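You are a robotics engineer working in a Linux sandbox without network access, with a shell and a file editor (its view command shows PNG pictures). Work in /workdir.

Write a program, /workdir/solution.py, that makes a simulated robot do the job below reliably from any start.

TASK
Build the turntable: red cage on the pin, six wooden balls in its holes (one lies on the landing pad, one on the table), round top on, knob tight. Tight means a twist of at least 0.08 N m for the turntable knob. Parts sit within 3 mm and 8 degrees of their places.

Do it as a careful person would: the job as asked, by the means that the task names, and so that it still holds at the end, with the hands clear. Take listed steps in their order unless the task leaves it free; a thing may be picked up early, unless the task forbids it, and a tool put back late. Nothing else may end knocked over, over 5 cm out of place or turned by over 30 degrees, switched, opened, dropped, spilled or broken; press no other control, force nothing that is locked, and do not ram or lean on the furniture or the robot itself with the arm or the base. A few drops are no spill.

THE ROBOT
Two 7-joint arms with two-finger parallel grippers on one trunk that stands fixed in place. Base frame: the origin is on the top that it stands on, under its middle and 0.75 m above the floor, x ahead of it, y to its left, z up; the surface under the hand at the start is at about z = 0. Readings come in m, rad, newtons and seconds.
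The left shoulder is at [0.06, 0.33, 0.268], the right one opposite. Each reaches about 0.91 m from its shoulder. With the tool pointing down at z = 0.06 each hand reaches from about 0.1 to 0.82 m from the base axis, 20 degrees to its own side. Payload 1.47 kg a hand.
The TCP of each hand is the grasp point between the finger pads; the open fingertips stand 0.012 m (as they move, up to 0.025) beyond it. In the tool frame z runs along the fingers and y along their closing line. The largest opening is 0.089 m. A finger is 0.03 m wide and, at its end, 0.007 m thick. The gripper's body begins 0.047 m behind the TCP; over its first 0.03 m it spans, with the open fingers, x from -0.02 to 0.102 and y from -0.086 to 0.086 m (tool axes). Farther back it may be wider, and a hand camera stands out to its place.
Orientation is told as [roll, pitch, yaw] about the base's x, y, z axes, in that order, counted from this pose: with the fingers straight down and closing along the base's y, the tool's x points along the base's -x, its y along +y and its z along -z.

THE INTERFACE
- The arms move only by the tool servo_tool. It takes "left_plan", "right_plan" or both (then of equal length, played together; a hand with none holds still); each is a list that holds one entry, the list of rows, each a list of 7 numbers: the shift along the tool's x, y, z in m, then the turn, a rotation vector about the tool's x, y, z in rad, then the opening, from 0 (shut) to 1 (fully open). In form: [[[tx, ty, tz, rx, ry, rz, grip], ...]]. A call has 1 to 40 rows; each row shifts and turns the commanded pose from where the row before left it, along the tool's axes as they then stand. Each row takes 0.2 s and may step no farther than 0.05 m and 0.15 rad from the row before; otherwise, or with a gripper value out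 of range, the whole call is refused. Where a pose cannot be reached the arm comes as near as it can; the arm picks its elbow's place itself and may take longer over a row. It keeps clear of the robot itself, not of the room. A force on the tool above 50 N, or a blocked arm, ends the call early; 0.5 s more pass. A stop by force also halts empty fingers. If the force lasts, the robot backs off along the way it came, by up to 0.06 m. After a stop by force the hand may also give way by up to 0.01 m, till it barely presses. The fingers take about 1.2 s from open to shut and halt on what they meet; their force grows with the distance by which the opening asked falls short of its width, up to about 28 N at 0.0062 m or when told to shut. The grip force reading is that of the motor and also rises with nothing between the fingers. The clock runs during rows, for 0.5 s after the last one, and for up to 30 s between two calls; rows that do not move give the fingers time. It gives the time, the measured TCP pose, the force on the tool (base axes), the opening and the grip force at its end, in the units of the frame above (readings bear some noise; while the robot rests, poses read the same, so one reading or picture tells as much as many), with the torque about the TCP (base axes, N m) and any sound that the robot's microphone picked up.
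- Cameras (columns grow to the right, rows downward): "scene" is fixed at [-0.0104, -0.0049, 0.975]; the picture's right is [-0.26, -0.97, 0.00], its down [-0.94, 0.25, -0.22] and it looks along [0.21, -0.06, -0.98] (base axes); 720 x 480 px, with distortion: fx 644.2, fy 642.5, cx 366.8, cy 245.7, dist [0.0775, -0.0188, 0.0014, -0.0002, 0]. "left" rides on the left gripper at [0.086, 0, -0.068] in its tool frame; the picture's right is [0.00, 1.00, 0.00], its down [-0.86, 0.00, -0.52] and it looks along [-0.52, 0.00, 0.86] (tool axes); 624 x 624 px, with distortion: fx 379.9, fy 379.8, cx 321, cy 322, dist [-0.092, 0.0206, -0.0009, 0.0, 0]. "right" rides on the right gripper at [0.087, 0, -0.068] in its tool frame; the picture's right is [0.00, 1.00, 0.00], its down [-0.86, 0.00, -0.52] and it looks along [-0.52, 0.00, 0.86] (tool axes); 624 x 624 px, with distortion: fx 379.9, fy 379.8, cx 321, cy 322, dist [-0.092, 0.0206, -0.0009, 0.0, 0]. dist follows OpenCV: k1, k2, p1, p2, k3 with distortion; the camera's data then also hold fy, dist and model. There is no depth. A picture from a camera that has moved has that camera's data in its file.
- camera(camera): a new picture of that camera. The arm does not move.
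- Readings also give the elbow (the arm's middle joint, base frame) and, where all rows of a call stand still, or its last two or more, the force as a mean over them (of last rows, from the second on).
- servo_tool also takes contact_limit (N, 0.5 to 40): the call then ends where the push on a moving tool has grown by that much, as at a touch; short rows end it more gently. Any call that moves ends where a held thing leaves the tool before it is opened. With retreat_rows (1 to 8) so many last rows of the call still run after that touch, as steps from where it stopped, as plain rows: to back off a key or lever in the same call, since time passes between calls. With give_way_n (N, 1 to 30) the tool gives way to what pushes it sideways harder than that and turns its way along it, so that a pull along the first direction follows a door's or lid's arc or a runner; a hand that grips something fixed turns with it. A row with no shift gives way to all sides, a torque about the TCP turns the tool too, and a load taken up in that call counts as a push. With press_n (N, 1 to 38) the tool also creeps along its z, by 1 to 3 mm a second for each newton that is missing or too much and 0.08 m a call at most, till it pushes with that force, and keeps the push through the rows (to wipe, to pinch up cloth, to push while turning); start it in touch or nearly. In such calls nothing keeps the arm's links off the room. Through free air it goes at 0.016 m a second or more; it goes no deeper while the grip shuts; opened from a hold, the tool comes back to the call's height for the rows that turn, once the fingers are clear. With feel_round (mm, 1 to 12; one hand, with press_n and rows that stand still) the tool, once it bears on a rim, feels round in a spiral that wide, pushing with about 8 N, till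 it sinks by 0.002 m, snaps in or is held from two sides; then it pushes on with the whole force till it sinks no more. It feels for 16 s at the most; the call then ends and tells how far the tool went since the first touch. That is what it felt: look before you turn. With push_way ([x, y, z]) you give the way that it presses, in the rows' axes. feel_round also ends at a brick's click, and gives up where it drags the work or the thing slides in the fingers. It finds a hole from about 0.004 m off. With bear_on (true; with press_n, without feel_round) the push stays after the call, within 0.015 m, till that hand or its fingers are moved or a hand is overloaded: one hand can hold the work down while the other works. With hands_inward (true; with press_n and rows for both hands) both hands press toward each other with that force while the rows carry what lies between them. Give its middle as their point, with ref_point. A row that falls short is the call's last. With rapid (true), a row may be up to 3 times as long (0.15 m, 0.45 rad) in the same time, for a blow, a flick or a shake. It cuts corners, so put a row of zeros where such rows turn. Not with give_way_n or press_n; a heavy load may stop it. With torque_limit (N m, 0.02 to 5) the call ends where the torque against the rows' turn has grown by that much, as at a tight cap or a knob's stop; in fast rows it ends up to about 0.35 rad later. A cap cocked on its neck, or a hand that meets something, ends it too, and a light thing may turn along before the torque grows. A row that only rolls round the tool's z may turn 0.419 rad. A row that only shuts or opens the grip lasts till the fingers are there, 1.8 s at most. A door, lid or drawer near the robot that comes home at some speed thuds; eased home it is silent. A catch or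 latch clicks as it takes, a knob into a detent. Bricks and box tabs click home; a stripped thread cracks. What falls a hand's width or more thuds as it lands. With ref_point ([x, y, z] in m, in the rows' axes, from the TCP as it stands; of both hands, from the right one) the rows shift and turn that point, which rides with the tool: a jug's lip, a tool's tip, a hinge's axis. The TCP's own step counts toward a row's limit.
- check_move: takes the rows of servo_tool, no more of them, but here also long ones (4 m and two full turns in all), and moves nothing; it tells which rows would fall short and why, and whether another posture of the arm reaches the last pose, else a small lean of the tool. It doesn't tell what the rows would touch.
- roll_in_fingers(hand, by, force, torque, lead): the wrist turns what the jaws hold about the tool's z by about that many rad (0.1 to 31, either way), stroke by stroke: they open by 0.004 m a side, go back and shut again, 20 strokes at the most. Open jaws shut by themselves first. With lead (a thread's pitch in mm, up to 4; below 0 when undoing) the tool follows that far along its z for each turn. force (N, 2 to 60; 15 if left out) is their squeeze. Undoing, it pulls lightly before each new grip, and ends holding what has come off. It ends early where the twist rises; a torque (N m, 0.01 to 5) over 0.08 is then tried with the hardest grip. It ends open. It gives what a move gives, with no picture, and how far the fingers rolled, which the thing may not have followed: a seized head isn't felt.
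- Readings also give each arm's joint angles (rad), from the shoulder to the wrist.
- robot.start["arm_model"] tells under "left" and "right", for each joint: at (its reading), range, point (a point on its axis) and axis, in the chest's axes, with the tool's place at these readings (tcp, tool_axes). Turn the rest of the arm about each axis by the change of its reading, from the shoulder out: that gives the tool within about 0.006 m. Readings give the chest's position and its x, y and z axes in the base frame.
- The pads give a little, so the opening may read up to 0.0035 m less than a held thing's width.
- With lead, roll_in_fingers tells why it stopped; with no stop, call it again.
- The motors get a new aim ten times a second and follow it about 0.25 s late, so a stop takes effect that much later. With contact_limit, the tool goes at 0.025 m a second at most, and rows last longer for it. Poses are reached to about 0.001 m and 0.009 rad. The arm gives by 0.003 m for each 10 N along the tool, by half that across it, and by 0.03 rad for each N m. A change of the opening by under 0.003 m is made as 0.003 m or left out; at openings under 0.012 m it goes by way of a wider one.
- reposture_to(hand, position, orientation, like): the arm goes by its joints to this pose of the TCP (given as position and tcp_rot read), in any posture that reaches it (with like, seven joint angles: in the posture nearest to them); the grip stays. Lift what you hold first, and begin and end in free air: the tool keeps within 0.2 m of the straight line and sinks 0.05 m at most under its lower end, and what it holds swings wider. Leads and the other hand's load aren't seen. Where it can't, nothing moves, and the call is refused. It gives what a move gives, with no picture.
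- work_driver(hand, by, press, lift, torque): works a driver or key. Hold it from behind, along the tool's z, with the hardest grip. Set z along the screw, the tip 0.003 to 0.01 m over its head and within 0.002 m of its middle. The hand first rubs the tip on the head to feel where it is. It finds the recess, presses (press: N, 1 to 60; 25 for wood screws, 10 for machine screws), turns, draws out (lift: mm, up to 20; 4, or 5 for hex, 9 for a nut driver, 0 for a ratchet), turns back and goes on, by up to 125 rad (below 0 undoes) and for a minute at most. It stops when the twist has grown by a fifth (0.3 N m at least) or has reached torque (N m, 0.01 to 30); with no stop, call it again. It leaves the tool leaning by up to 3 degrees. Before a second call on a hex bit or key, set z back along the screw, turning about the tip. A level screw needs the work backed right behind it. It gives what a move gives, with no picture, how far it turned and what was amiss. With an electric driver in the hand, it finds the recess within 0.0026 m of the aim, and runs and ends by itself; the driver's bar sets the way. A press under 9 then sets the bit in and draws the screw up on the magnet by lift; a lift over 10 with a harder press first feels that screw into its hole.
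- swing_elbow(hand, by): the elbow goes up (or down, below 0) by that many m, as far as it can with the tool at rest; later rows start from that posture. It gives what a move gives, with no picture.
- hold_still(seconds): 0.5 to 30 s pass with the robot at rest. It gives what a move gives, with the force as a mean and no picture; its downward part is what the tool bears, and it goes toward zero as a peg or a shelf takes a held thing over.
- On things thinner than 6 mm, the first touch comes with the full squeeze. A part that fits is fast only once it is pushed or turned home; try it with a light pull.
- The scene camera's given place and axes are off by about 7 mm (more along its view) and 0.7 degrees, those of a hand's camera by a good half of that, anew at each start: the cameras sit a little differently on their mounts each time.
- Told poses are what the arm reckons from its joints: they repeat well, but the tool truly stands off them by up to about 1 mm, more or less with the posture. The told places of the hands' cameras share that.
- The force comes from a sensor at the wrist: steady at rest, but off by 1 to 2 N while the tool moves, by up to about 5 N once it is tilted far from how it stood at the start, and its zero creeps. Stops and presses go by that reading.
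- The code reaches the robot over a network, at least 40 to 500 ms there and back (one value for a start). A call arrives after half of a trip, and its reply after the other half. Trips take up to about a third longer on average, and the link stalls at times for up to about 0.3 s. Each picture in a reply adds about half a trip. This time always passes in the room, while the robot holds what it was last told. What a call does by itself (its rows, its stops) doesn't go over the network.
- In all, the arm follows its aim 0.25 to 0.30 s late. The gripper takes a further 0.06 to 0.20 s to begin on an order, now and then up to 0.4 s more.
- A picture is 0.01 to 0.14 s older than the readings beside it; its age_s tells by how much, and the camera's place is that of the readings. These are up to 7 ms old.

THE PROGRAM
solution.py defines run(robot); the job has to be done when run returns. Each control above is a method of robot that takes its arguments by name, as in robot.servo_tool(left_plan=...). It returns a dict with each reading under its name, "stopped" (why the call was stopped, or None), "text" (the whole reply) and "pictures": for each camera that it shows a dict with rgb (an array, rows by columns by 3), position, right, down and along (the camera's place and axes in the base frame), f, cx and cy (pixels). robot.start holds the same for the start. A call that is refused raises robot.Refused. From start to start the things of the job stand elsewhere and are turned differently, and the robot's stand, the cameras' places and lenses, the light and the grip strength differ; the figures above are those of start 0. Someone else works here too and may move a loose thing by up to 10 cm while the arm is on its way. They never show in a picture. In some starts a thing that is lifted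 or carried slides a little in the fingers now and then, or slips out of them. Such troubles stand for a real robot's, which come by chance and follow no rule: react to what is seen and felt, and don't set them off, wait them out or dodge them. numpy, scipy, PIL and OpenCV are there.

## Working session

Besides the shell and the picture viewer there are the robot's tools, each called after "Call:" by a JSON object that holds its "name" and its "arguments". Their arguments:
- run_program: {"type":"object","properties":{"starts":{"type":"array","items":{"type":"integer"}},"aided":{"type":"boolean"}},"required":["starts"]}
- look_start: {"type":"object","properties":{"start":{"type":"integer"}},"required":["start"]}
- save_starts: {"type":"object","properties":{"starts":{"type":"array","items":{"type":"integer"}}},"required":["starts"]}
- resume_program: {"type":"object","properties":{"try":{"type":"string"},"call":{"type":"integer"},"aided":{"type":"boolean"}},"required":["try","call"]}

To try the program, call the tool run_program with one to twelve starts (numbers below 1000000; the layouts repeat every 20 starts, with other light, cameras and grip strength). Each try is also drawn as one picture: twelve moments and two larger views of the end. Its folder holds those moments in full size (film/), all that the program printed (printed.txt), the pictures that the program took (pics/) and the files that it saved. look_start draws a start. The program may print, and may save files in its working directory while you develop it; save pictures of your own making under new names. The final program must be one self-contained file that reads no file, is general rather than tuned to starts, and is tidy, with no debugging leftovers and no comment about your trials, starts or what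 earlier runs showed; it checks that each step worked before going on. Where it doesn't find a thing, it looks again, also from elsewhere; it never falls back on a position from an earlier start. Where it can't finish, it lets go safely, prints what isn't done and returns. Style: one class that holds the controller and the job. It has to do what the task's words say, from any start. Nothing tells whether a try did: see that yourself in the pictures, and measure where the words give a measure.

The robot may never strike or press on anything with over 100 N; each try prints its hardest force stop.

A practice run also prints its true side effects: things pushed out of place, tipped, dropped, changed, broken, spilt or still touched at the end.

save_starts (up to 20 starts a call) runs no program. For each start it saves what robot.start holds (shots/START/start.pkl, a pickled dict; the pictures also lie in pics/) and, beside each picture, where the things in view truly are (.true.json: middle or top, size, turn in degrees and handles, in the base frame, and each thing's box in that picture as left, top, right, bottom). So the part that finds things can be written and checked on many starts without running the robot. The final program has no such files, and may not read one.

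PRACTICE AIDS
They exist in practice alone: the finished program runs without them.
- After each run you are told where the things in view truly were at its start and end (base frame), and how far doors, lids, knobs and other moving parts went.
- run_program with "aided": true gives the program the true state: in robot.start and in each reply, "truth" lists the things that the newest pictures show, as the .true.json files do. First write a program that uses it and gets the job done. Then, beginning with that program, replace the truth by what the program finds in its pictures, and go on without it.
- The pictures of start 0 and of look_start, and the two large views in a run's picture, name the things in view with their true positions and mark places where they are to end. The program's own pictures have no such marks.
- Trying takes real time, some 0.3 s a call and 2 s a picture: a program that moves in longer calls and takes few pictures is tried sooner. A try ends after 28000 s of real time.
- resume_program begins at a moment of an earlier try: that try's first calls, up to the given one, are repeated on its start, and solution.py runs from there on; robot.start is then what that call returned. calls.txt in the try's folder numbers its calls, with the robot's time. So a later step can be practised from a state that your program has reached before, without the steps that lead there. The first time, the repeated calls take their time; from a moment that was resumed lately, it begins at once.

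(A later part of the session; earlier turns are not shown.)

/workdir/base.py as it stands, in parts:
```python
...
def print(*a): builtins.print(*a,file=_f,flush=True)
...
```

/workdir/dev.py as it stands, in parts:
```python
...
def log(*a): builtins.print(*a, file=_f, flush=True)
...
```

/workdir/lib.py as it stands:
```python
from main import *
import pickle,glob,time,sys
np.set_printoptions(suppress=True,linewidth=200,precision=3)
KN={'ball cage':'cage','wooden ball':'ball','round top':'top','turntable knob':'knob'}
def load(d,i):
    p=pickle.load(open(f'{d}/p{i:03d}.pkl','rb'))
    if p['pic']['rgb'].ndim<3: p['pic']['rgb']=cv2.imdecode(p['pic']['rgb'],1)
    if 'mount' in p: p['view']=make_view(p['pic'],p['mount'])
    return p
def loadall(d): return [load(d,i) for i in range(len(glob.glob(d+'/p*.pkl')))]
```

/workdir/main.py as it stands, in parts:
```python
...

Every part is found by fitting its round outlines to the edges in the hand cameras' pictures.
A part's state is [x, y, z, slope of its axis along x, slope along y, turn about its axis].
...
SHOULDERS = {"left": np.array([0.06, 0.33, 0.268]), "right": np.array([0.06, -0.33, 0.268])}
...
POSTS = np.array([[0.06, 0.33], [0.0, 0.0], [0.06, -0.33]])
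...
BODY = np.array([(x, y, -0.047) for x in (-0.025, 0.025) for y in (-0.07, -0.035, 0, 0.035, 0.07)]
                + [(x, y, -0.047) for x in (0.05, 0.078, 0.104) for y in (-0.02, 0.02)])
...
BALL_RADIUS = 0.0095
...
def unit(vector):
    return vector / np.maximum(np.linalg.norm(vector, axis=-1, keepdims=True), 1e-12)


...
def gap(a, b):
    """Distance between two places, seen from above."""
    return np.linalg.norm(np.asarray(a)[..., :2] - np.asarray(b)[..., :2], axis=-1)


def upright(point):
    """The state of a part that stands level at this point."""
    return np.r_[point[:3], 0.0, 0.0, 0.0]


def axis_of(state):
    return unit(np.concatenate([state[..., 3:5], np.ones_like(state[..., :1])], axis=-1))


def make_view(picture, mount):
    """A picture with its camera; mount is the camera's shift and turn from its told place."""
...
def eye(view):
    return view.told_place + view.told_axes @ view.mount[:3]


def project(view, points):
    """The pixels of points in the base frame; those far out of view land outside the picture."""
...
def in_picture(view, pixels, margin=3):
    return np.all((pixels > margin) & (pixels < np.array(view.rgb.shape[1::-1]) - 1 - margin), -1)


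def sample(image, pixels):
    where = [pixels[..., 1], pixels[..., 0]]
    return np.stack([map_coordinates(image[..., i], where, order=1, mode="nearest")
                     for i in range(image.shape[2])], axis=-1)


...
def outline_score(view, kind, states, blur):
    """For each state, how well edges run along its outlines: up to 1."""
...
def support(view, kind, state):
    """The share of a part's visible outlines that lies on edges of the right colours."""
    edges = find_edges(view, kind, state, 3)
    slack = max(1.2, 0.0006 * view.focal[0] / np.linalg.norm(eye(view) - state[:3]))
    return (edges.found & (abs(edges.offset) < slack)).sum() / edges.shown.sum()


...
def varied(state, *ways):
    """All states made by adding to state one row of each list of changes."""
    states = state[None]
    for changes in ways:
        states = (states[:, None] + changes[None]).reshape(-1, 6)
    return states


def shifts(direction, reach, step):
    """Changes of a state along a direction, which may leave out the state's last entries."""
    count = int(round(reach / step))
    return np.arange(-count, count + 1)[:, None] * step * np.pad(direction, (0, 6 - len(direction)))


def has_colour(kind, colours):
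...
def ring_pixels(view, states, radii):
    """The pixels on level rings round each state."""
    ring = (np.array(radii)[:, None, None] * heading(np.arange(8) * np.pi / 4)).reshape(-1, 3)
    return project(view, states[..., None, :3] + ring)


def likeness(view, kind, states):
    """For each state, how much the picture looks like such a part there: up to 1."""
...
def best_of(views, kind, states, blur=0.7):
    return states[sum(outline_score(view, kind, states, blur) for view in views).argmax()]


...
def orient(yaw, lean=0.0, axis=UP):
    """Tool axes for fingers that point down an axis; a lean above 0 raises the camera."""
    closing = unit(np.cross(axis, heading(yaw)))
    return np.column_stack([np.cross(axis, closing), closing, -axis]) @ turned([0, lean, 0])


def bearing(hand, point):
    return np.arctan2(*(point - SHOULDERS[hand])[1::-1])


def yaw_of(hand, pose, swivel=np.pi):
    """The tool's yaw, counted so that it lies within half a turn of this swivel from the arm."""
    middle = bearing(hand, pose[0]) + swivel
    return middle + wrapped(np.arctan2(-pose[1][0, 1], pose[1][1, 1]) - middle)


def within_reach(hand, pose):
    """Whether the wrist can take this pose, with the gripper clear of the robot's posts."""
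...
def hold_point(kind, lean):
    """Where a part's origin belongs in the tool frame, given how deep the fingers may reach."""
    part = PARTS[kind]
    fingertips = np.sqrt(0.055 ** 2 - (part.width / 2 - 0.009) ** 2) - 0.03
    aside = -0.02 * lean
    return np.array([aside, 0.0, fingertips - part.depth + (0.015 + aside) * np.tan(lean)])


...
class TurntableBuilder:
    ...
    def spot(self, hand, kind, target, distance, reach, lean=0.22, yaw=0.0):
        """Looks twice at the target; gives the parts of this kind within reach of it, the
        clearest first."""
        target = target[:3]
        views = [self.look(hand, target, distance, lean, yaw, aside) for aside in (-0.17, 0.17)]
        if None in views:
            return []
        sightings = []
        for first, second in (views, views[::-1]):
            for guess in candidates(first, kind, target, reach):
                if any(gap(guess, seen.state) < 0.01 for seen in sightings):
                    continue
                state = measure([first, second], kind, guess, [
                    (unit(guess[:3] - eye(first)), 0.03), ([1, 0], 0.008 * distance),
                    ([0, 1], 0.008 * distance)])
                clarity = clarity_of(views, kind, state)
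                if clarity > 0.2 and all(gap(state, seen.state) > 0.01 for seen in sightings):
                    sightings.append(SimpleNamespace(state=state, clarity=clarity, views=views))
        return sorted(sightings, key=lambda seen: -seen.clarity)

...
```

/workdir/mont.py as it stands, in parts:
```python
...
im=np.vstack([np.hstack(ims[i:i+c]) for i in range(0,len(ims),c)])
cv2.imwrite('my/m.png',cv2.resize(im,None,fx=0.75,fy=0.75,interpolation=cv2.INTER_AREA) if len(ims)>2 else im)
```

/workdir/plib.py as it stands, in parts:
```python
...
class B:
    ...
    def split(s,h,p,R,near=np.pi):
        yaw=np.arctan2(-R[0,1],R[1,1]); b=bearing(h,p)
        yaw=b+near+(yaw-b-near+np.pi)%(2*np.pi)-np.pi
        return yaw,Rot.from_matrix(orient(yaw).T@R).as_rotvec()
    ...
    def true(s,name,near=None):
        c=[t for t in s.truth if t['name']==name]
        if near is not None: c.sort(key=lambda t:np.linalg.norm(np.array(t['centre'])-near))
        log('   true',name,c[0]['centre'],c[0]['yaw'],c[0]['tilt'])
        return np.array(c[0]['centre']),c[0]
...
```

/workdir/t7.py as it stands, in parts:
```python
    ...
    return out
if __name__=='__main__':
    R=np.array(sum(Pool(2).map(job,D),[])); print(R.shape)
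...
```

```bash
cd /workdir && ls shots | tr '\n' ' '; ls shots/3 shots/3/pics; python3 -c "
import json
for t in json.load(open(sorted(__import__('glob').glob('shots/3/pics/*left.true.json'))[0]))[:3] if 0 else []: print(t)
d=json.load(open(sorted(__import__('glob').glob('shots/3/pics/*left.true.json'))[0])); print(str(d)[:700])
"; nproc; grep -h "roll_in\|rolled" runs/007_start*/log.txt runs/00[56]*/log.txt | cut -c1-420 | head -8
```

```text
0 1 10 11 12 13 14 15 16 17 18 19 2 20 21 22 24 25 26 27 28 29 3 30 31 32 33 34 35 36 37 38 39 4 43 5 6 7 8 9 shots/3:
pics
start.pkl

shots/3/pics:
000_left.json
000_left.png
000_left.true.json
000_right.json
000_right.png
000_right.true.json
000_scene.json
000_scene.png
000_scene.true.json
{'time_s': 0.0, 'things': [{'name': 'ball cage', 'centre': [0.31, 0.098, 0.013], 'size': [0.1, 0.1, 0.018], 'yaw': -78.0, 'tilt': 0, 'foot_top_z': [0.004, 0.022], 'box': [201, 96, 300, 201]}, {'name': 'wooden ball', 'centre': [0.262, 0.008, 0.014], 'size': [0.019, 0.019, 0.019], 'yaw': -90.0, 'tilt': 101, 'foot_top_z': [0.001, 0.027], 'box': [144, 90, 165, 113]}, {'name': 'wooden ball', 'centre': [0.262, -0.036, 0.014], 'size': [0.019, 0.019, 0.019], 'yaw': -90.0, 'tilt': 79, 'foot_top_z': [0.0, 0.028], 'box': [100, 92, 123, 115]}, {'name': 'wooden ball', 'centre': [0.31, 0.008, 0.014], 'size': [0.019, 0.019, 0.019], 'yaw': 90.0, 'tilt': 114, 'foot_top_z': [0.0, 0.028], 'box': [153, 143, 174
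2
t=331.3 l [0.3088, -0.1397, 0.1085] e [0. 0. 0.] [0.012, -0.009, -0.803] F [0.0, 0.5, 0.2] T [-0.07, 0.0, 0.02] w 0.042 0.1  {'fingers rolled': 17.104, 'strokes': 6}
['time: 331.3', 'fingers rolled: 17.104', 'strokes: 6']
pic 57 left rolled
t=393.2 l [0.3077, -0.14, 0.1078] e [0. 0. 0.] [0.004, -0.009, -1.335] F [0.1, 0.5, 0.0] T [-0.06, 0.01, 0.02] w 0.042 0.1  {'fingers rolled': 16.232, 'strokes': 6}
['time: 393.2', 'fingers rolled: 16.232', 'strokes: 6']
pic 58 left rolled
t=417.1 l [0.3088, -0.1393, 0.108] e [0. 0. 0.] [0.002, 0.012, 1.781] F [0.1, 0.3, 0.0] T [-0.03, 0.0, 0.02] w 0.0416 0.1 STOP the twist at the wrist rose to the torque asked for {'fingers rolled': 0.716, 'strokes': 2}
['time: 417.1', 'fingers rolled: 0.716', 'strokes: 2', 'stopped: the twist at the wrist rose to the torque asked for']
```

```bash
cd /workdir && cat > ds1.py <<'EOF'
# single-view ball candidate dataset: patches resampled on the sphere's silhouette
from lib import *
import json,os
def loose_cands(view,around,reach):
    step=1.5*(eye(view)[2]-around[2])/view.focal[0]
    st=varied(upright(around),shifts([1,0],reach,step),shifts([0,1],reach,step))
    st=st[in_picture(view,project(view,st[:,:3]),12)]
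    face=sample(view.rgb,ring_pixels(view,st,(0.0025,0.005)))
    st=st[has_colour('ball',face).mean(-1)>0.5]
    if not len(st): return []
    sc=outline_score(view,'ball',st,1.0); out=[]
    while len(out)<30 and sc.max()>0.3:
        out.append(st[sc.argmax()]); sc[gap(st,out[-1])<0.012]=0
    return out
G=np.linspace(-1.8,1.8,37)
def patch(view,st):
    ax=unit(eye(view)-st[:3]); b=unit(np.cross(ax,[1,0,0.])); a=np.cross(b,ax)
    pts=st[:3]+BALL_RADIUS*(G[None,:,None]*a+G[:,None,None]*b)
    return sample(view.rgb,project(view,pts)).astype(np.float16)
def do(view,truth,name,tol):
    balls=[np.array(t['centre']) for t in truth if t['name']=='wooden ball']
    e=eye(view); al=view.told_axes[:,2]; c=e+al*(0.016-e[2])/al[2]
    out=[]; got=set()
    for st in loose_cands(view,c,0.35):
        d=unit(st[:3]-e); lab=0; z=None
        for i,b in enumerate(balls):
            off=np.linalg.norm(np.cross(b-e,d))
            if off<tol: lab=1; z=b; got.add(i); st=upright(e+d*((b-e)@d))
            elif off<0.014 and lab==0: lab=-1
        # local refinement
        st=best_of([view],'ball',varied(st,shifts([1,0],0.0015,0.0005),shifts([0,1],0.0015,0.0005)),1.0)
        out.append(dict(name=name,lab=lab,st=st,truth=z,patch=patch(view,st),dist=np.linalg.norm(e-st[:3]),
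            o1=outline_score(view,'ball',st[None],1.0)[0],o07=outline_score(view,'ball',st[None],0.7)[0],like=likeness(view,'ball',st[None])[0],sup=support(view,'ball',st)))
    for i,b in enumerate(balls):
        if i not in got and in_picture(view,project(view,b),12): out.append(dict(name=name,lab=2,st=upright(b),truth=b,patch=patch(view,upright(b)),dist=np.linalg.norm(e-b)))
    return out
if __name__=='__main__':
    D=[]
    if sys.argv[1]=='shots':
        for s in os.listdir('shots'):
            S=pickle.load(open(f'shots/{s}/start.pkl','rb'))
            for c in('left','right'):
                D+=do(make_view(S['pictures'][c],np.zeros(6)),json.load(open(f'shots/{s}/pics/000_{c}.true.json'))['things'],f'shot{s}{c[0]}',0.011)
    else:
        for d in sys.argv[2:]:
            n=len(glob.glob(d+'/p*.pkl'))
            for i in range(min(n,160)):
                p=load(d,i)
                if p['truth'] and 'sightings' in p['tag'] and (i<70 or i%4==0): D+=do(p['view'],p['truth'],f'{d[5:]}:{i}',0.005)
    pickle.dump(D,open(f'my/ds_{sys.argv[1]}.pkl','wb')); print(len(D),np.bincount([x['lab']+1 for x in D]))
EOF
(time python3 ds1.py shots) 2>&1 | head -3 & (time python3 ds1.py runs runs/014_start0 runs/014_start17 runs/014_start19 runs/009_start3 ) 2>&1 | head -3; wait
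```

```text
2368 [  46 1957  349   16]

real	2m3.685s
5628 [ 281 4644  614   89]

real	4m35.195s
```

```bash
cd /workdir && cat > ds2.py <<'EOF'
from lib import *
D=pickle.load(open('my/ds_shots.pkl','rb'))+pickle.load(open('my/ds_runs.pkl','rb'))
def sheet(groups,f='my/m.png',n=16,lab=None):
    rows=[]
    for g in groups:
        g=list(g)
        for k in range(0,len(g),n):
            ims=[]
            for x in g[k:k+n]:
                im=cv2.resize(np.clip(x['patch'].astype(np.float32)[:,:,::-1]*1.3,0,255).astype(np.uint8),(68,68),interpolation=cv2.INTER_CUBIC)
                if lab: cv2.putText(im,lab(x),(1,10),0,0.35,(0,255,0),1)
                ims.append(im)
            rows.append(np.hstack(ims+[np.zeros((68,68,3),np.uint8)]*(n-len(ims))))
        rows.append(np.full((6,68*n,3),255,np.uint8))
    cv2.imwrite(f,np.vstack(rows))
if __name__=='__main__':
    P=sorted([x for x in D if x['lab']==1 and x['truth'][2]<0.04],key=lambda x:x['like'])
    N=sorted([x for x in D if x['lab']==0],key=lambda x:-x['like'])
    M=[x for x in D if x['lab']==2 and x['truth'][2]<0.04]
    print(len(P),len(M))
    sheet([P[:96:2],N[:144:3],M[:48]],lab=lambda x:'%.2f'%x.get('like',0))
EOF
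python3 ds2.py
```

```text
714 92
```

View /workdir/my/m.png

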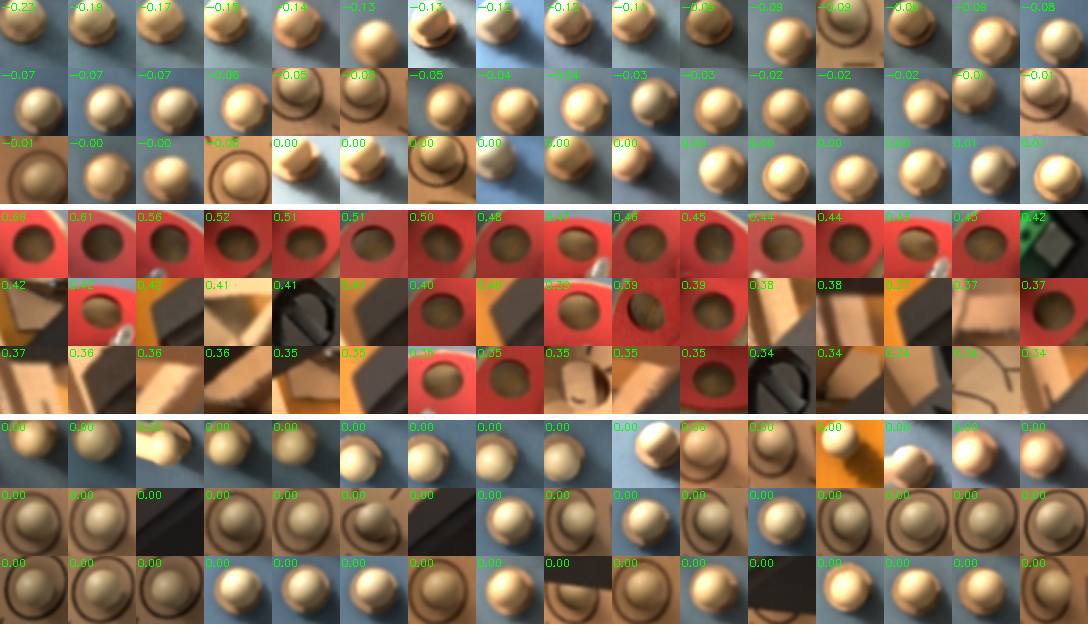

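```bash
cd /workdir && cat > ds3.py <<'EOF'
from lib import *
import json,os
SPOTS=np.array([(x,y) for x in np.linspace(-0.84,0.84,7) for y in np.linspace(-0.84,0.84,7) if np.hypot(x,y)<0.86])
NORM=np.c_[SPOTS,np.sqrt(1-(SPOTS**2).sum(1))]
L=unit(np.array([(x,y,1) for x in (-1.6,-1,-0.6,-0.3,0,0.3,0.6,1,1.6) for y in (-1.6,-1,-0.6,-0.3,0,0.3,0.6,1,1.6) if np.hypot(x,y)<1.8]))
def temps(p,L=L):
    T=np.maximum(L@NORM.T,0)**p; return unit(T-T.mean(1,keepdims=True))
def faces(view,states):
    mid=states[:,None,:3]; ax=unit(eye(view)-mid); b=unit(np.cross(ax,[1,0,0.])); a=np.cross(b,ax)
    return sample(view.rgb,project(view,mid+BALL_RADIUS*(SPOTS[:,:1]*a+SPOTS[:,1:]*b)))
def dome(f,T,eps=0.04):
    b=f.mean(-1); m=b.mean(-1,keepdims=True); z=b/m-1
    return (z@T.T).max(-1)/np.sqrt((z*z).sum(-1)+len(SPOTS)*eps**2)
def allviews():
    for s in sorted(os.listdir('shots')):
        S=pickle.load(open(f'shots/{s}/start.pkl','rb'))
        for c in('left','right'):
            yield f'shot{s}{c[0]}',make_view(S['pictures'][c],np.zeros(6)),json.load(open(f'shots/{s}/pics/000_{c}.true.json'))['things'],0.011
    for d in 'runs/014_start0 runs/014_start17 runs/014_start19 runs/009_start3'.split():
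        for i in range(min(len(glob.glob(d+'/p*.pkl')),160)):
            if i%3: continue
            p=load(d,i)
            if p['truth'] and 'sightings' in p['tag']: yield f'{d[5:]}:{i}',p['view'],p['truth'],0.004
if __name__=='__main__':
    from ds1 import patch
    D=[]; T=temps(2,L[L[:,2]>0.69]); part=int(sys.argv[1])
    for k,(name,view,truth,tol) in enumerate(allviews()):
        if k%2!=part: continue
        balls=[np.array(t['centre']) for t in truth if t['name']=='wooden ball']
        e=eye(view); al=view.told_axes[:,2]; c=e+al*(0.016-e[2])/al[2]
        step=1.5*(e[2]-0.016)/view.focal[0]
        st=varied(upright(c),shifts([1,0],0.35,step),shifts([0,1],0.35,step))
        st=st[in_picture(view,project(view,st[:,:3]),12)]
        st=st[has_colour('ball',sample(view.rgb,project(view,st[:,:3])))]
        f=faces(view,st); ok=has_colour('ball',f).mean(-1)>0.5; st=st[ok]; sc=dome(f[ok],T); got=set()
        for _ in range(40):
            if not len(sc) or sc.max()<0.7: break
            s=st[sc.argmax()]; sc[gap(st,s)<0.012]=0
            near=varied(s,shifts([1,0],0.004,0.0007),shifts([0,1],0.004,0.0007))
            d=unit(s[:3]-e); lab=0; z=None
            for i,b in enumerate(balls):
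                off=np.linalg.norm(np.cross(b-e,d))
                if off<tol+0.003 and i not in got: lab=1; z=b; got.add(i); near[:,:3]+=e+d*((b-e)@d)-s[:3]
                elif off<0.014 and lab==0: lab=-1
            D.append(dict(name=name,lab=lab,st=s,truth=z,patch=patch(view,near[len(near)//2]),dist=np.linalg.norm(e-s[:3]),eye=e,near=near[:,:3].astype(np.float32),f=faces(view,near).astype(np.float16),
              o1=outline_score(view,'ball',near,1.0),o07=outline_score(view,'ball',near,0.7)))
        for i,b in enumerate(balls):
            if i not in got and in_picture(view,project(view,b),12): D.append(dict(name=name,lab=2,st=upright(b),truth=b,patch=patch(view,upright(b)),dist=np.linalg.norm(e-b)))
    pickle.dump(D,open(f'my/dd{part}.pkl','wb')); print(len(D),np.bincount([x['lab']+1 for x in D]))
EOF
export OMP_NUM_THREADS=1; (time python3 ds3.py 0) 2>&1 | head -3 & (time python3 ds3.py 1) 2>&1 | head -3; wait
cat > ds4.py <<'EOF'
from ds3 import *
import ds2
D=pickle.load(open('my/dd0.pkl','rb'))+pickle.load(open('my/dd1.pkl','rb'))
P=[x for x in D if x['lab']==1 and x['truth'][2]<0.04]; N=[x for x in D if x['lab']==0]; M=[x for x in D if x['lab']==2 and x['truth'][2]<0.04]
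def ev(fn,name):
    for x in P+N: s=fn(x); x['s']=s.max(); x['at']=x['near'][s.argmax()]
    p=np.array([x['s'] for x in P]); n=np.sort([x['s'] for x in N])[::-1]
    err=[1000*np.linalg.norm(np.cross(x['truth']-x['eye'],unit(x['at']-x['eye']))) for x in P if ':' in x['name']]
    print(name,'pos pct',np.percentile(p,[2,5,10,50]),'neg',n[[0,5,20,100]],'miss@neg5,20,100',[(p<n[k]).sum() for k in(5,20,100)],'err',np.percentile(err,[50,90,99]))
if __name__=='__main__':
    print(len(P),len(N),len(M))
    for p,lz in ((1,0.69),(2,0.69),(3,0.69),(2,0.5),(2,0.8),(3,0.8)):
        T=temps(p,L[L[:,2]>lz])
        for x in P+N: x['d']=dome(x['f'].astype(np.float32),T)
        for w,k in ((0,'o1'),(0.2,'o1'),(0.2,'o07')): ev(lambda x:x['d']+w*x[k],f'p{p} lz{lz} {w}{k}')
EOF
python3 ds4.py | sed 's/np.int64//g'
```

```text
4049 [ 137 3552  351    9]

real	1m9.380s
4041 [ 220 3494  326    1]

real	1m23.611s
474 7046 3
p1 lz0.69 0o1 pos pct [0.879 0.893 0.909 0.971] neg [0.98  0.976 0.972 0.966] miss@neg5,20,100 [(288), (241), (203)] err [1.775 2.909 4.37 ]
p1 lz0.69 0.2o1 pos pct [0.985 0.999 1.017 1.092] neg [1.142 1.118 1.089 1.018] miss@neg5,20,100 [(373), (226), (50)] err [1.876 2.547 3.808]
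p1 lz0.69 0.2o07 pos pct [0.923 0.937 0.962 1.038] neg [1.067 1.051 1.018 0.986] miss@neg5,20,100 [(294), (169), (84)] err [1.123 1.917 2.515]
p2 lz0.69 0o1 pos pct [0.929 0.946 0.953 0.979] neg [0.988 0.981 0.977 0.971] miss@neg5,20,100 [(305), (211), (140)] err [1.853 3.645 6.148]
p2 lz0.69 0.2o1 pos pct [1.034 1.049 1.062 1.098] neg [1.135 1.128 1.105 1.022] miss@neg5,20,100 [(422), (292), (7)] err [1.845 3.002 3.566]
p2 lz0.69 0.2o07 pos pct [0.977 1.002 1.013 1.053] neg [1.079 1.061 1.031 0.994] miss@neg5,20,100 [(302), (93), (17)] err [1.026 1.732 2.634]
p3 lz0.69 0o1 pos pct [0.935 0.945 0.952 0.968] neg [0.986 0.984 0.982 0.974] miss@neg5,20,100 [(472), (469), (350)] err [2.47  6.552 7.89 ]
p3 lz0.69 0.2o1 pos pct [1.026 1.039 1.051 1.085] neg [1.131 1.118 1.106 1.019] miss@neg5,20,100 [(447), (387), (7)] err [1.883 3.531 4.592]
p3 lz0.69 0.2o07 pos pct [0.973 0.99  1.007 1.04 ] neg [1.078 1.049 1.027 0.992] miss@neg5,20,100 [(320), (146), (25)] err [1.074 2.06  3.984]
p2 lz0.5 0o1 pos pct [0.962 0.969 0.975 0.984] neg [0.991 0.988 0.986 0.98 ] miss@neg5,20,100 [(403), (306), (112)] err [2.239 5.398 7.333]
p2 lz0.5 0.2o1 pos pct [1.049 1.064 1.078 1.105] neg [1.151 1.128 1.109 1.029] miss@neg5,20,100 [(422), (278), (4)] err [1.616 3.065 3.679]
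p2 lz0.5 0.2o07 pos pct [0.995 1.013 1.033 1.067] neg [1.093 1.061 1.034 1.003] miss@neg5,20,100 [(176), (49), (18)] err [0.941 1.839 2.471]
p2 lz0.8 0o1 pos pct [0.89  0.898 0.913 0.971] neg [0.984 0.974 0.965 0.955] miss@neg5,20,100 [(283), (174), (133)] err [2.286 3.379 4.369]
p2 lz0.8 0.2o1 pos pct [0.971 0.99  1.014 1.088] neg [1.135 1.126 1.104 1.007] miss@neg5,20,100 [(420), (302), (41)] err [2.235 3.389 3.931]
p2 lz0.8 0.2o07 pos pct [0.914 0.927 0.953 1.032] neg [1.076 1.058 1.023 0.976] miss@neg5,20,100 [(367), (207), (78)] err [1.351 2.807 4.154]
p3 lz0.8 0o1 pos pct [0.896 0.909 0.921 0.96 ] neg [0.981 0.973 0.969 0.956] miss@neg5,20,100 [(454), (393), (192)] err [2.824 4.586 7.046]
p3 lz0.8 0.2o1 pos pct [0.981 0.998 1.018 1.073] neg [1.131 1.117 1.1   1.006] miss@neg5,20,100 [(446), (372), (36)] err [2.316 3.579 4.576]
p3 lz0.8 0.2o07 pos pct [0.926 0.942 0.961 1.017] neg [1.074 1.043 1.02  0.976] miss@neg5,20,100 [(392), (259), (74)] err [1.292 2.918 4.531]
```

```bash
cd /workdir && cat > ds5.py <<'EOF'
from ds4 import *
T=temps(2,L[L[:,2]>0.5])
for x in P+N: x['d']=dome(x['f'].astype(np.float32),T)
ev(lambda x:x['d']+0.1*x['o1']+0.1*x['o07'],'')
P.sort(key=lambda x:x['s']); N.sort(key=lambda x:-x['s'])
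ds2.sheet([P[:32],N[:240:2],M],lab=lambda x:'%.3f'%x.get('s',0))
EOF
python3 ds5.py
```

```text
 pos pct [1.022 1.041 1.055 1.082] neg [1.121 1.089 1.064 1.01 ] miss@neg5,20,100 [np.int64(308), np.int64(77), np.int64(7)] err [1.227 2.06  3.484]
```

View /workdir/my/m.png

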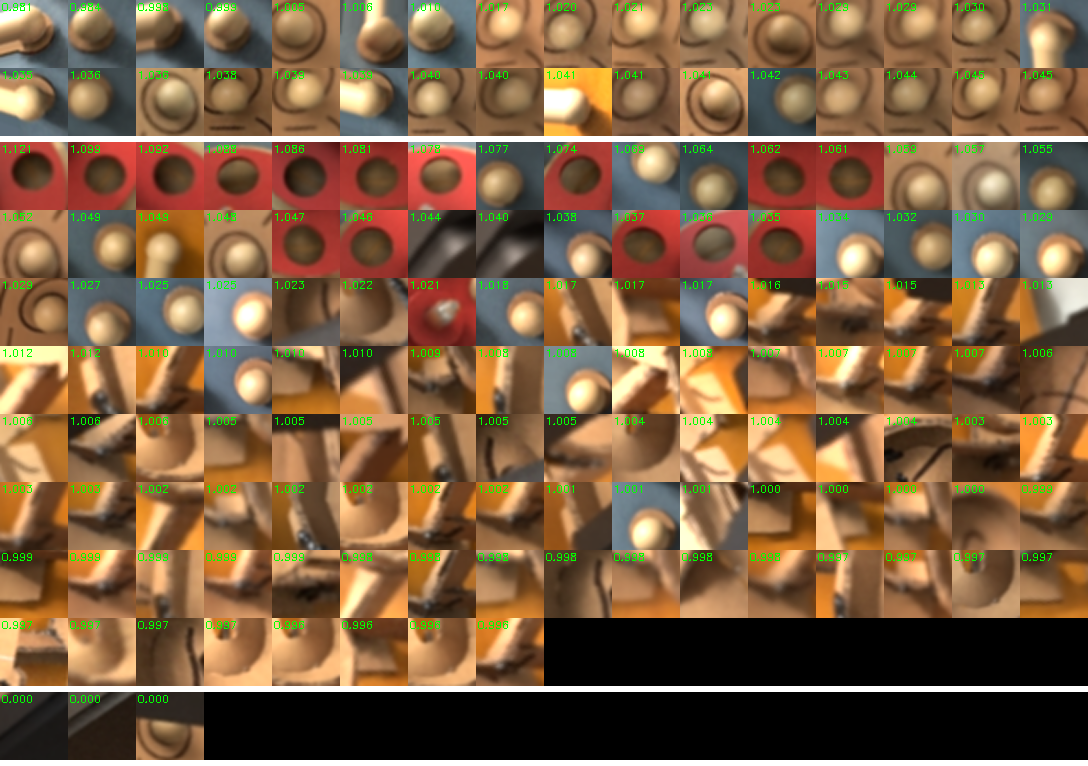

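```bash
cd /workdir && cat > ds6.py <<'EOF'
import ds4
from ds4 import *
import re,functools
@functools.lru_cache(None)
def known(n):
    if n.startswith('shot'):
        return np.array([t['centre'] for c in('left','right','scene') for t in json.load(open(f'shots/{n[4:-1]}/pics/000_{c}.true.json'))['things'] if t['name']=='wooden ball']+[[9,9,9]])
    return np.array([eval(m) for m in re.findall(r'TRUTH wooden ball (\[.*?\])',open(f'runs/{n}/log.txt').read())])
def red(x):
    p=x['patch'].astype(float); G=np.linspace(-1.8,1.8,37); r=np.hypot(*np.meshgrid(G,G)); return has_colour('cage',p[(r>1.3)&(r<1.6)]).mean()>0.4
N[:]=[x for x in N if not red(x) and np.linalg.norm(np.cross(known(x['name'].split(':')[0])-x['eye'],unit(x['st'][:3]-x['eye'])),axis=1).min()>0.016]
print(len(N))
def ev(fn,name):
    for x in P+N: s=fn(x); x['s']=s.max(); x['at']=x['near'][s.argmax()]
    p=np.array([x['s'] for x in P]); n=np.sort([x['s'] for x in N])[::-1]
    err=[1000*np.linalg.norm(np.cross(x['truth']-x['eye'],unit(x['at']-x['eye']))) for x in P if ':' in x['name']]
    print(name,np.percentile(p,[2,5,10,50]),n[[0,5,20,100]],[int((p<n[k]).sum()) for k in(2,5,20,100)],np.percentile(err,[50,90,99]).round(1))
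for x in P+N:
    f=x['f'].astype(np.float32)+1; x['hue']=(f[...,1]/f[...,0]).std(-1)+(f[...,2]/f[...,0]).std(-1)
if __name__=='__main__':
  for p,lz in ((2,0.5),(2,0.69),(1.5,0.5)):
    T=temps(p,L[L[:,2]>lz])
    for x in P+N: x['d']=1-np.sqrt(1-dome(x['f'].astype(np.float32),T,0.02)**2)
    for a,b,c in ((0,0,0),(0.5,0,0),(0,0.5,0),(0.25,0.25,0),(0.5,0.5,0),(0,1,0),(0.5,0.5,1)): ev(lambda x:x['d']+a*x['o1']+b*x['o07']-c*x['hue'],f'p{p} lz{lz} {a} {b} {c}')
EOF
python3 ds6.py
```

```text
6971
p2 lz0.5 0 0 0 [0.749 0.78  0.802 0.851] [0.884 0.869 0.849 0.825] [389, 372, 214, 107] [1.9 5.  6.6]
p2 lz0.5 0.5 0 0 [0.969 1.018 1.056 1.133] [1.169 1.067 0.96  0.899] [124, 60, 9, 3] [1.5 3.  3.7]
p2 lz0.5 0 0.5 0 [0.841 0.9   0.94  1.036] [0.974 0.939 0.89  0.857] [54, 47, 19, 15] [1.  2.  3.3]
p2 lz0.5 0.25 0.25 0 [0.913 0.951 0.995 1.076] [1.056 0.975 0.918 0.864] [43, 32, 11, 7] [1.2 2.3 3.7]
p2 lz0.5 0.5 0.5 0 [1.06  1.164 1.234 1.343] [1.3   1.188 1.071 0.976] [64, 27, 11, 4] [1.2 2.1 3.5]
p2 lz0.5 0 1 0 [0.937 1.066 1.131 1.269] [1.122 1.074 1.015 0.94 ] [28, 24, 20, 11] [0.9 1.8 2.5]
p2 lz0.5 0.5 0.5 1 [0.955 1.021 1.088 1.25 ] [1.183 1.098 0.993 0.908] [89, 52, 18, 7] [1.2 2.1 3.5]
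p2 lz0.69 0 0 0 [0.641 0.688 0.71  0.821] [0.858 0.818 0.804 0.78 ] [333, 224, 183, 135] [1.8 3.3 6.1]
p2 lz0.69 0.5 0 0 [0.909 0.958 0.987 1.106] [1.169 1.067 0.955 0.874] [217, 146, 23, 6] [1.8 2.9 3.7]
p2 lz0.69 0 0.5 0 [0.787 0.836 0.87  0.987] [0.974 0.91  0.866 0.815] [139, 87, 45, 14] [1.1 1.8 2.8]
p2 lz0.69 0.25 0.25 0 [0.822 0.877 0.918 1.039] [1.056 0.975 0.898 0.832] [140, 116, 34, 13] [1.4 2.2 3.4]
p2 lz0.69 0.5 0.5 0 [1.051 1.101 1.155 1.302] [1.3   1.188 1.062 0.957] [154, 69, 13, 6] [1.2 2.1 3.5]
p2 lz0.69 0 1 0 [0.931 1.021 1.095 1.208] [1.122 1.056 0.993 0.905] [47, 33, 16, 7] [1.  1.8 2.6]
p2 lz0.69 0.5 0.5 1 [0.89  0.943 0.993 1.204] [1.183 1.098 0.977 0.89 ] [173, 112, 41, 10] [1.2 2.1 3.5]
p1.5 lz0.5 0 0 0 [0.721 0.766 0.791 0.867] [0.887 0.861 0.848 0.824] [250, 210, 177, 109] [1.8 3.2 5.4]
p1.5 lz0.5 0.5 0 0 [0.991 1.033 1.06  1.153] [1.186 1.042 0.97  0.91 ] [41, 28, 9, 3] [1.4 2.4 3.7]
p1.5 lz0.5 0 0.5 0 [0.859 0.917 0.969 1.057] [0.96  0.929 0.901 0.862] [39, 32, 17, 11] [1.  1.9 2.6]
p1.5 lz0.5 0.25 0.25 0 [0.927 0.973 1.006 1.097] [1.073 0.949 0.911 0.872] [24, 18, 9, 6] [1.1 1.9 3.5]
p1.5 lz0.5 0.5 0.5 0 [1.103 1.177 1.248 1.361] [1.316 1.151 1.076 0.991] [33, 17, 8, 6] [1.1 1.9 3.4]
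p1.5 lz0.5 0 1 0 [0.955 1.085 1.151 1.286] [1.15  1.069 1.016 0.953] [26, 23, 14, 10] [1.  1.8 2.6]
p1.5 lz0.5 0.5 0.5 1 [0.973 1.047 1.098 1.266] [1.2   1.068 0.996 0.927] [63, 32, 12, 6] [1.1 1.9 3.4]
```

```bash
cd /workdir && cat > lay.py <<'EOF'
import json,numpy as np,os
np.set_printoptions(suppress=True,linewidth=200,precision=3)
def layout(k):
    T={}
    for s in os.listdir('shots'):
        if int(s)%20!=k: continue
        for c in('left','right','scene'):
            for t in json.load(open(f'shots/{s}/pics/000_{c}.true.json'))['things']:
                l=T.setdefault(t['name'],[])
                if all(np.linalg.norm(np.subtract(t['centre'],u['centre']))>0.005 for u in l): l.append(t)
    return T
if __name__=='__main__':
  for k in range(20):
    T=layout(k); cage=np.array(T['ball cage'][0]['centre']); st=cage+[0,-0.238,-0.013]
    b=[np.array(t['centre']) for t in T['wooden ball']]
    print(k,'stand',st[:2],'table',[(x-st)[:2] for x in b if x[2]<0.0135 or (x[2]<0.02 and min(abs(x[1]-cage[1]+0.09),abs(x[1]-cage[1]+0.134))>0.002)],'pad',[(x-st)[:2] for x in b if x[2]>0.02],len(b),'top',[(t['centre'][:2],t['tilt']) for t in T.get('round top',[])])
  print({n:(l[0]['size'],l[0]['foot_top_z']) for n,l in layout(3).items()})
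EOF
python3 lay.py | sed 's/array//g; s/[()]//g; s/  */ /g'
```

```text
0 stand [ 0.26 -0.19] table [[0.014, 0.348]] pad [[0.185, 0.117]] 6 top [[0.193, -0.379], 7]
1 stand [ 0.31 -0.14] table [[0.002, 0.385]] pad [[0.203, 0.168]] 6 top [[0.251, -0.322], 7]
2 stand [ 0.31 -0.14] table [[0.034, 0.367]] pad [[0.183, 0.124]] 6 top [[0.209, -0.296], 3]
3 stand [ 0.31 -0.14] table [[0.038, 0.382]] pad [[0.177, 0.15 ]] 6 top [[0.291, -0.297], 0]
4 stand [ 0.31 -0.14] table [[0.038, 0.371]] pad [[0.184, 0.153]] 6 top [[0.294, -0.31], 0]
5 stand [ 0.31 -0.14] table [[0.046, 0.354]] pad [[0.184, 0.128]] 6 top [[0.236, -0.31], 6]
6 stand [ 0.31 -0.14] table [[0.045, 0.394]] pad [[0.155, 0.122]] 6 top [[0.254, -0.355], 7]
7 stand [ 0.26 -0.19] table [[0.006, 0.369]] pad [[0.164, 0.198]] 6 top [[0.196, -0.405], 6]
8 stand [ 0.26 -0.19] table [[0.011, 0.364]] pad [[0.163, 0.181]] 6 top [[0.229, -0.338], 0]
9 stand [ 0.31 -0.14] table [[-0.008, 0.335]] pad [[0.197, 0.157]] 6 top [[0.22, -0.276], 4]
10 stand [ 0.31 -0.14] table [[0.043, 0.335]] pad [[0.168, 0.174]] 6 top [[0.218, -0.275], 4]
11 stand [ 0.26 -0.19] table [[0.011, 0.355]] pad [[0.18 , 0.127]] 6 top [[0.292, -0.399], 7]
12 stand [ 0.31 -0.14] table [[0.01 , 0.354]] pad [[0.209, 0.157]] 6 top [[0.314, -0.358], 7]
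13 stand [ 0.26 -0.14] table [[0.025, 0.391]] pad [[0.169, 0.153]] 6 top [[0.226, -0.318], 6]
14 stand [ 0.31 -0.14] table [[0.026, 0.385]] pad [[0.157, 0.189]] 6 top [[0.322, -0.311], 0]
15 stand [ 0.31 -0.19] table [[-0.008, 0.344]] pad [[0.167, 0.108]] 6 top [[0.333, -0.36], 0]
16 stand [ 0.31 -0.14] table [[0.041, 0.338]] pad [[0.161, 0.172]] 6 top [[0.239, -0.33], 6]
17 stand [ 0.21 -0.19] table [[0. , 0.363]] pad [[0.18 , 0.153]] 6 top [[0.197, -0.379], 9]
18 stand [ 0.26 -0.19] table [[0.039, 0.337]] pad [[0.167, 0.141]] 6 top [[0.242, -0.379], 9]
19 stand [ 0.21 -0.24] table [[0.017, 0.385]] pad [[0.194, 0.166]] 6 top [[0.232, -0.435], 9]Traceback (most recent call last):
  File "/workdir/lay.py", line 17, in <module>
    print({n:(l[0]['size'],l[0]['foot_top_z']) for n,l in layout(3).items()})
              ~~~~^^^^^^^^
KeyError: 'size'
```

```bash
cd /workdir && cat > t10.py <<'EOF'
from lib import *
st=np.array([0.1928,-0.3793,0.0122,-0.1064,-0.0217,0]); hand='right'
for lean in (0.28,0.35,0.42,0.49):
  for yaw in np.radians([-70,-60,-50,-40,-20,10,20,30]):
    axes=orient(yaw,lean,axis_of(st)); position=st[:3]-axes@hold_point('top',lean)
    flange = position - 0.247 * axes[:, 2] - SHOULDERS[hand]
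    outward = unit(flange * [1, 1, 0])
    wrist = flange - 0.076 * unit(outward - axes[:, 2] * (outward @ axes[:, 2]))
    print(lean,round(np.degrees(yaw)),within_reach(hand,(position,axes)),'swiv %.2f'%(np.pi-abs(yaw_of(hand,(position,axes))-bearing(hand,position)-np.pi)),'w %.3f %.3f'%(np.linalg.norm(wrist),wrist@outward),'post %.3f'%gap((position + BODY @ axes.T)[:, None], POSTS).min())
S=pickle.load(open('shots/0/start.pkl','rb')); m=S['arm_model']['right']; print(m)
EOF
python3 t10.py; grep -n "^#7[0-9][0-9] t=.* r " runs/014_start17/log.txt | grep "grasp\|carry\|lower" | sed "s/'//g" | cut -c1-200
```

```text
0.28 -70 False swiv 0.84 w 0.105 0.102 post 0.077
0.28 -60 False swiv 0.67 w 0.111 0.107 post 0.064
0.28 -50 False swiv 0.50 w 0.115 0.111 post 0.053
0.28 -40 False swiv 0.32 w 0.117 0.113 post 0.047
0.28 -20 False swiv 0.02 w 0.118 0.114 post 0.050
0.28 10 False swiv 0.53 w 0.108 0.104 post 0.059
0.28 20 False swiv 0.70 w 0.102 0.098 post 0.071
0.28 30 False swiv 0.88 w 0.095 0.091 post 0.082
0.35 -70 False swiv 0.84 w 0.122 0.120 post 0.077
0.35 -60 False swiv 0.66 w 0.128 0.125 post 0.065
0.35 -50 False swiv 0.49 w 0.133 0.129 post 0.056
0.35 -40 False swiv 0.32 w 0.136 0.132 post 0.052
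0.35 -20 False swiv 0.02 w 0.136 0.133 post 0.055
0.35 10 False swiv 0.53 w 0.125 0.121 post 0.061
0.35 20 False swiv 0.70 w 0.118 0.115 post 0.073
0.35 30 False swiv 0.87 w 0.110 0.107 post 0.086
0.42 -70 False swiv 0.83 w 0.139 0.137 post 0.078
0.42 -60 False swiv 0.66 w 0.146 0.143 post 0.068
0.42 -50 False swiv 0.49 w 0.151 0.148 post 0.060
0.42 -40 False swiv 0.32 w 0.154 0.151 post 0.057
0.42 -20 False swiv 0.02 w 0.155 0.151 post 0.061
0.42 10 False swiv 0.53 w 0.143 0.139 post 0.065
0.42 20 False swiv 0.70 w 0.135 0.132 post 0.074
0.42 30 False swiv 0.87 w 0.126 0.122 post 0.086
0.49 -70 False swiv 0.83 w 0.156 0.154 post 0.079
0.49 -60 False swiv 0.66 w 0.163 0.161 post 0.071
0.49 -50 False swiv 0.49 w 0.169 0.166 post 0.065
0.49 -40 False swiv 0.32 w 0.172 0.169 post 0.063
0.49 -20 False swiv 0.02 w 0.173 0.170 post 0.067
0.49 10 False swiv 0.52 w 0.160 0.157 post 0.069
0.49 20 False swiv 0.69 w 0.152 0.149 post 0.076
0.49 30 False swiv 0.86 w 0.141 0.139 post 0.086
{'at': [1.26833, -0.79727, -0.74508, 2.27608, -0.50911, 1.51739, -2.41519], 'range': [[-3.05433, 3.05433], [-2.02458, 2.05949], [-3.05433, 3.05433], [-0.05236, 3.15905], [-3.05433, 3.05433], [-1.65806, 3.10669], [-3.05433, 3.05433]], 'point': [[0.06, -0.33, 0.0], [0.06, -0.33, 0.0], [-0.0024, -0.5301, 0.2047], [0.0396, -0.515, 0.2323], [0.3232, -0.314, 0.282], [0.3232, -0.314, 0.282], [0.3803, -0.2637, 0.1851]], 'axis': [[0.0, 0.0, 1.0], [-0.9546, 0.2979, 0.0], [-0.2131, -0.683, 0.6986], [-0.5605, 0.6712, 0.4852], [0.7475, 0.6622, -0.0525], [-0.6632, 0.7485, -0.0018], [0.0019, -0.0008, -1.0]], 'slides': [False, False, False, False, False, False, False], 'tcp': [0.3806, -0.2638, 0.0353], 'tool_axes': [[-1.0, 0.0013, -0.0019], [0.0013, 1.0, -0.0008], [0.0019, -0.0008, -1.0]]}
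977:#726 t=1141.7 r [0.199, -0.3825, 0.2501] [0.157, 0.29, 0.391] F [0.1, -0.2, 0.2] Tz -0.01 w 0.05 0.0 j7 2.531 [grasp, fetch, mount_disc]   
978:#727 t=1149.3 r [0.1976, -0.3876, 0.0868] [0.159, 0.29, 0.39] F [0.2, -0.4, 0.5] Tz -0.01 w 0.05 0.1 j7 2.548 [grasp, fetch, mount_disc] {contact_limit: 4}  
980:#729 t=1152.9 r [0.1979, -0.3822, 0.0462] [0.159, 0.29, 0.39] F [0.0, -0.4, 0.5] Tz -0.01 w 0.05 0.0 j7 2.569 [grasp, fetch, mount_disc] {contact_limit: 4}  
981:#730 t=1154.4 r [0.1981, -0.3823, 0.0464] [0.157, 0.29, 0.39] F [0.1, -0.5, 1.0] Tz 0.0 w 0.0359 25.7 j7 2.569 [grip, grasp, fetch]   
983:#732 t=1158.2 r [0.2075, -0.1871, 0.1369] [0.0, 0.351, 1.22] F [0.3, -0.3, -0.1] Tz -0.02 w 0.0359 24.9 j7 2.63 [carry, lower_on_pin, mount_disc]   
987:#734 t=1160.0 r [0.2073, -0.1889, 0.1306] [0.0, 0.351, 1.22] F [0.5, 0.3, 0.0] Tz -0.01 w 0.0359 24.7 j7 2.63 [lower_on_pin, mount_disc]   
988:#735 t=1162.8 r [0.2073, -0.1887, 0.113] [0.0, 0.351, 1.22] F [-0.1, 0.0, 1.1] Tz 0.0 w 0.0359 24.5 j7 2.644 [lower_on_pin, mount_disc] {contact_limit: 4} STOP stopped in row 10 (right hand): the 
989:#736 t=1168.8 r [0.2091, -0.1886, 0.0942] [-0.007, 0.341, 1.218] F [1.0, 0.1, 1.2] Tz -0.01 w 0.0359 24.8 j7 2.658 [lower_on_pin, mount_disc] {press_n: 5, feel_round: 4} STOP stopped in row 5 (rig
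990:#737 t=1170.0 r [0.2093, -0.1883, 0.094] [-0.007, 0.341, 1.218] F [0.4, -0.1, 3.0] Tz -0.01 w 0.0359 25.2 j7 2.658 [lower_on_pin, mount_disc] {contact_limit: 4}  
```

```bash
cd /workdir && cat > seen.py <<'EOF'
import re,sys,glob,numpy as np
np.set_printoptions(suppress=True,linewidth=200,precision=2)
R={}
for d in sys.argv[1:]:
    for m in re.finditer(r'SEEN (\w+) ([\d.]+) \[(.*?)\] ([\d.]+) err \[(.*?)\]',open(d+'/log.txt').read()):
        s=np.array(m[3].split(),float); e=np.array(m[5].split(),float)
        if m[1]=='ball' and s[2]>0.036: continue
        R.setdefault((m[1],m[2],bool(np.linalg.norm(e)<8)),[]).append((float(m[4]),np.hypot(*e[:2]),abs(e[2])))
for k in sorted(R):
    a=np.array(R[k]); print(k,len(a),'clarity',np.percentile(a[:,0],[0,10,50,90,100]),*(('xy',np.percentile(a[:,1],[50,100]),'z',np.percentile(a[:,2],[50,100])) if k[2] else ()))
EOF
python3 seen.py runs/009* runs/01*; grep -h "as was asked" runs/00[5-7]*/log.txt | grep -o "STOP.*" | cut -c1-260 | sort | uniq -c | sort -rn | head -2
```

```text
('ball', '0.25', False) 3 clarity [0.21 0.21 0.23 0.38 0.42]
('ball', '0.25', True) 33 clarity [0.43 0.47 0.53 0.6  0.67] xy [1.12 1.5 ] z [1.1 3.4]
('ball', '0.32', False) 224 clarity [0.2  0.21 0.23 0.26 0.29]
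('ball', '0.32', True) 118 clarity [0.24 0.31 0.35 0.41 0.54] xy [0.86 5.58] z [1.2 3.8]
('ball', '0.38', False) 176 clarity [0.2  0.21 0.23 0.29 0.41]
('ball', '0.38', True) 61 clarity [0.2  0.26 0.35 0.46 0.52] xy [0.94 2.4 ] z [0.9 4.2]
('cage', '0.2', True) 41 clarity [0.61 0.64 0.76 0.85 0.91] xy [1.3  1.77] z [0.4 1.1]
('cage', '0.25', True) 3 clarity [0.99 0.99 0.99 0.99 0.99] xy [1.17 1.17] z [1.2 1.4]
('cage', '0.32', True) 3 clarity [0.98 0.98 0.98 0.98 0.98] xy [0.86 1.06] z [0.9 1.5]
('cage', '0.38', True) 6 clarity [0.98 0.98 0.98 0.98 0.98] xy [0.66 1.12] z [1.05 1.4 ]
('knob', '0.2', True) 1 clarity [0.6 0.6 0.6 0.6 0.6] xy [1.21 1.21] z [0. 0.]
('knob', '0.32', False) 1 clarity [0.39 0.39 0.39 0.39 0.39]
('knob', '0.32', True) 1 clarity [0.49 0.49 0.49 0.49 0.49] xy [0.36 0.36] z [1.2 1.2]
('knob', '0.38', False) 3 clarity [0.21 0.21 0.22 0.24 0.25]
('knob', '0.38', True) 1 clarity [0.54 0.54 0.54 0.54 0.54] xy [0.22 0.22] z [1.5 1.5]
('top', '0.2', True) 1 clarity [0.91 0.91 0.91 0.91 0.91] xy [0.73 0.73] z [0.7 0.7]
('top', '0.32', False) 60 clarity [0.2  0.22 0.25 0.33 0.38]
('top', '0.32', True) 5 clarity [0.95 0.95 0.96 0.98 0.98] xy [0.64 1.3 ] z [0.4 2.7]
('top', '0.38', False) 46 clarity [0.2  0.2  0.26 0.34 0.39]
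('top', '0.38', True) 6 clarity [0.49 0.49 0.92 0.98 0.99] xy [0.8 1.9] z [0.6 1.5]
      3 STOP stopped in row 13 (left hand): the force on the tool changed by as much as was asked; the commanded pose now lies on the row's line, as far along as the tool got {'stopped in row 13 (left hand)': "the force on the tool changed by as much as was asked; the
      1 STOP stopped in row 8 (left hand): the force on the tool changed by as much as was asked; the commanded pose now lies on the row's line, as far along as the tool got {'stopped in row 8 (left hand)': "the force on the tool changed by as much as was asked; the c
```

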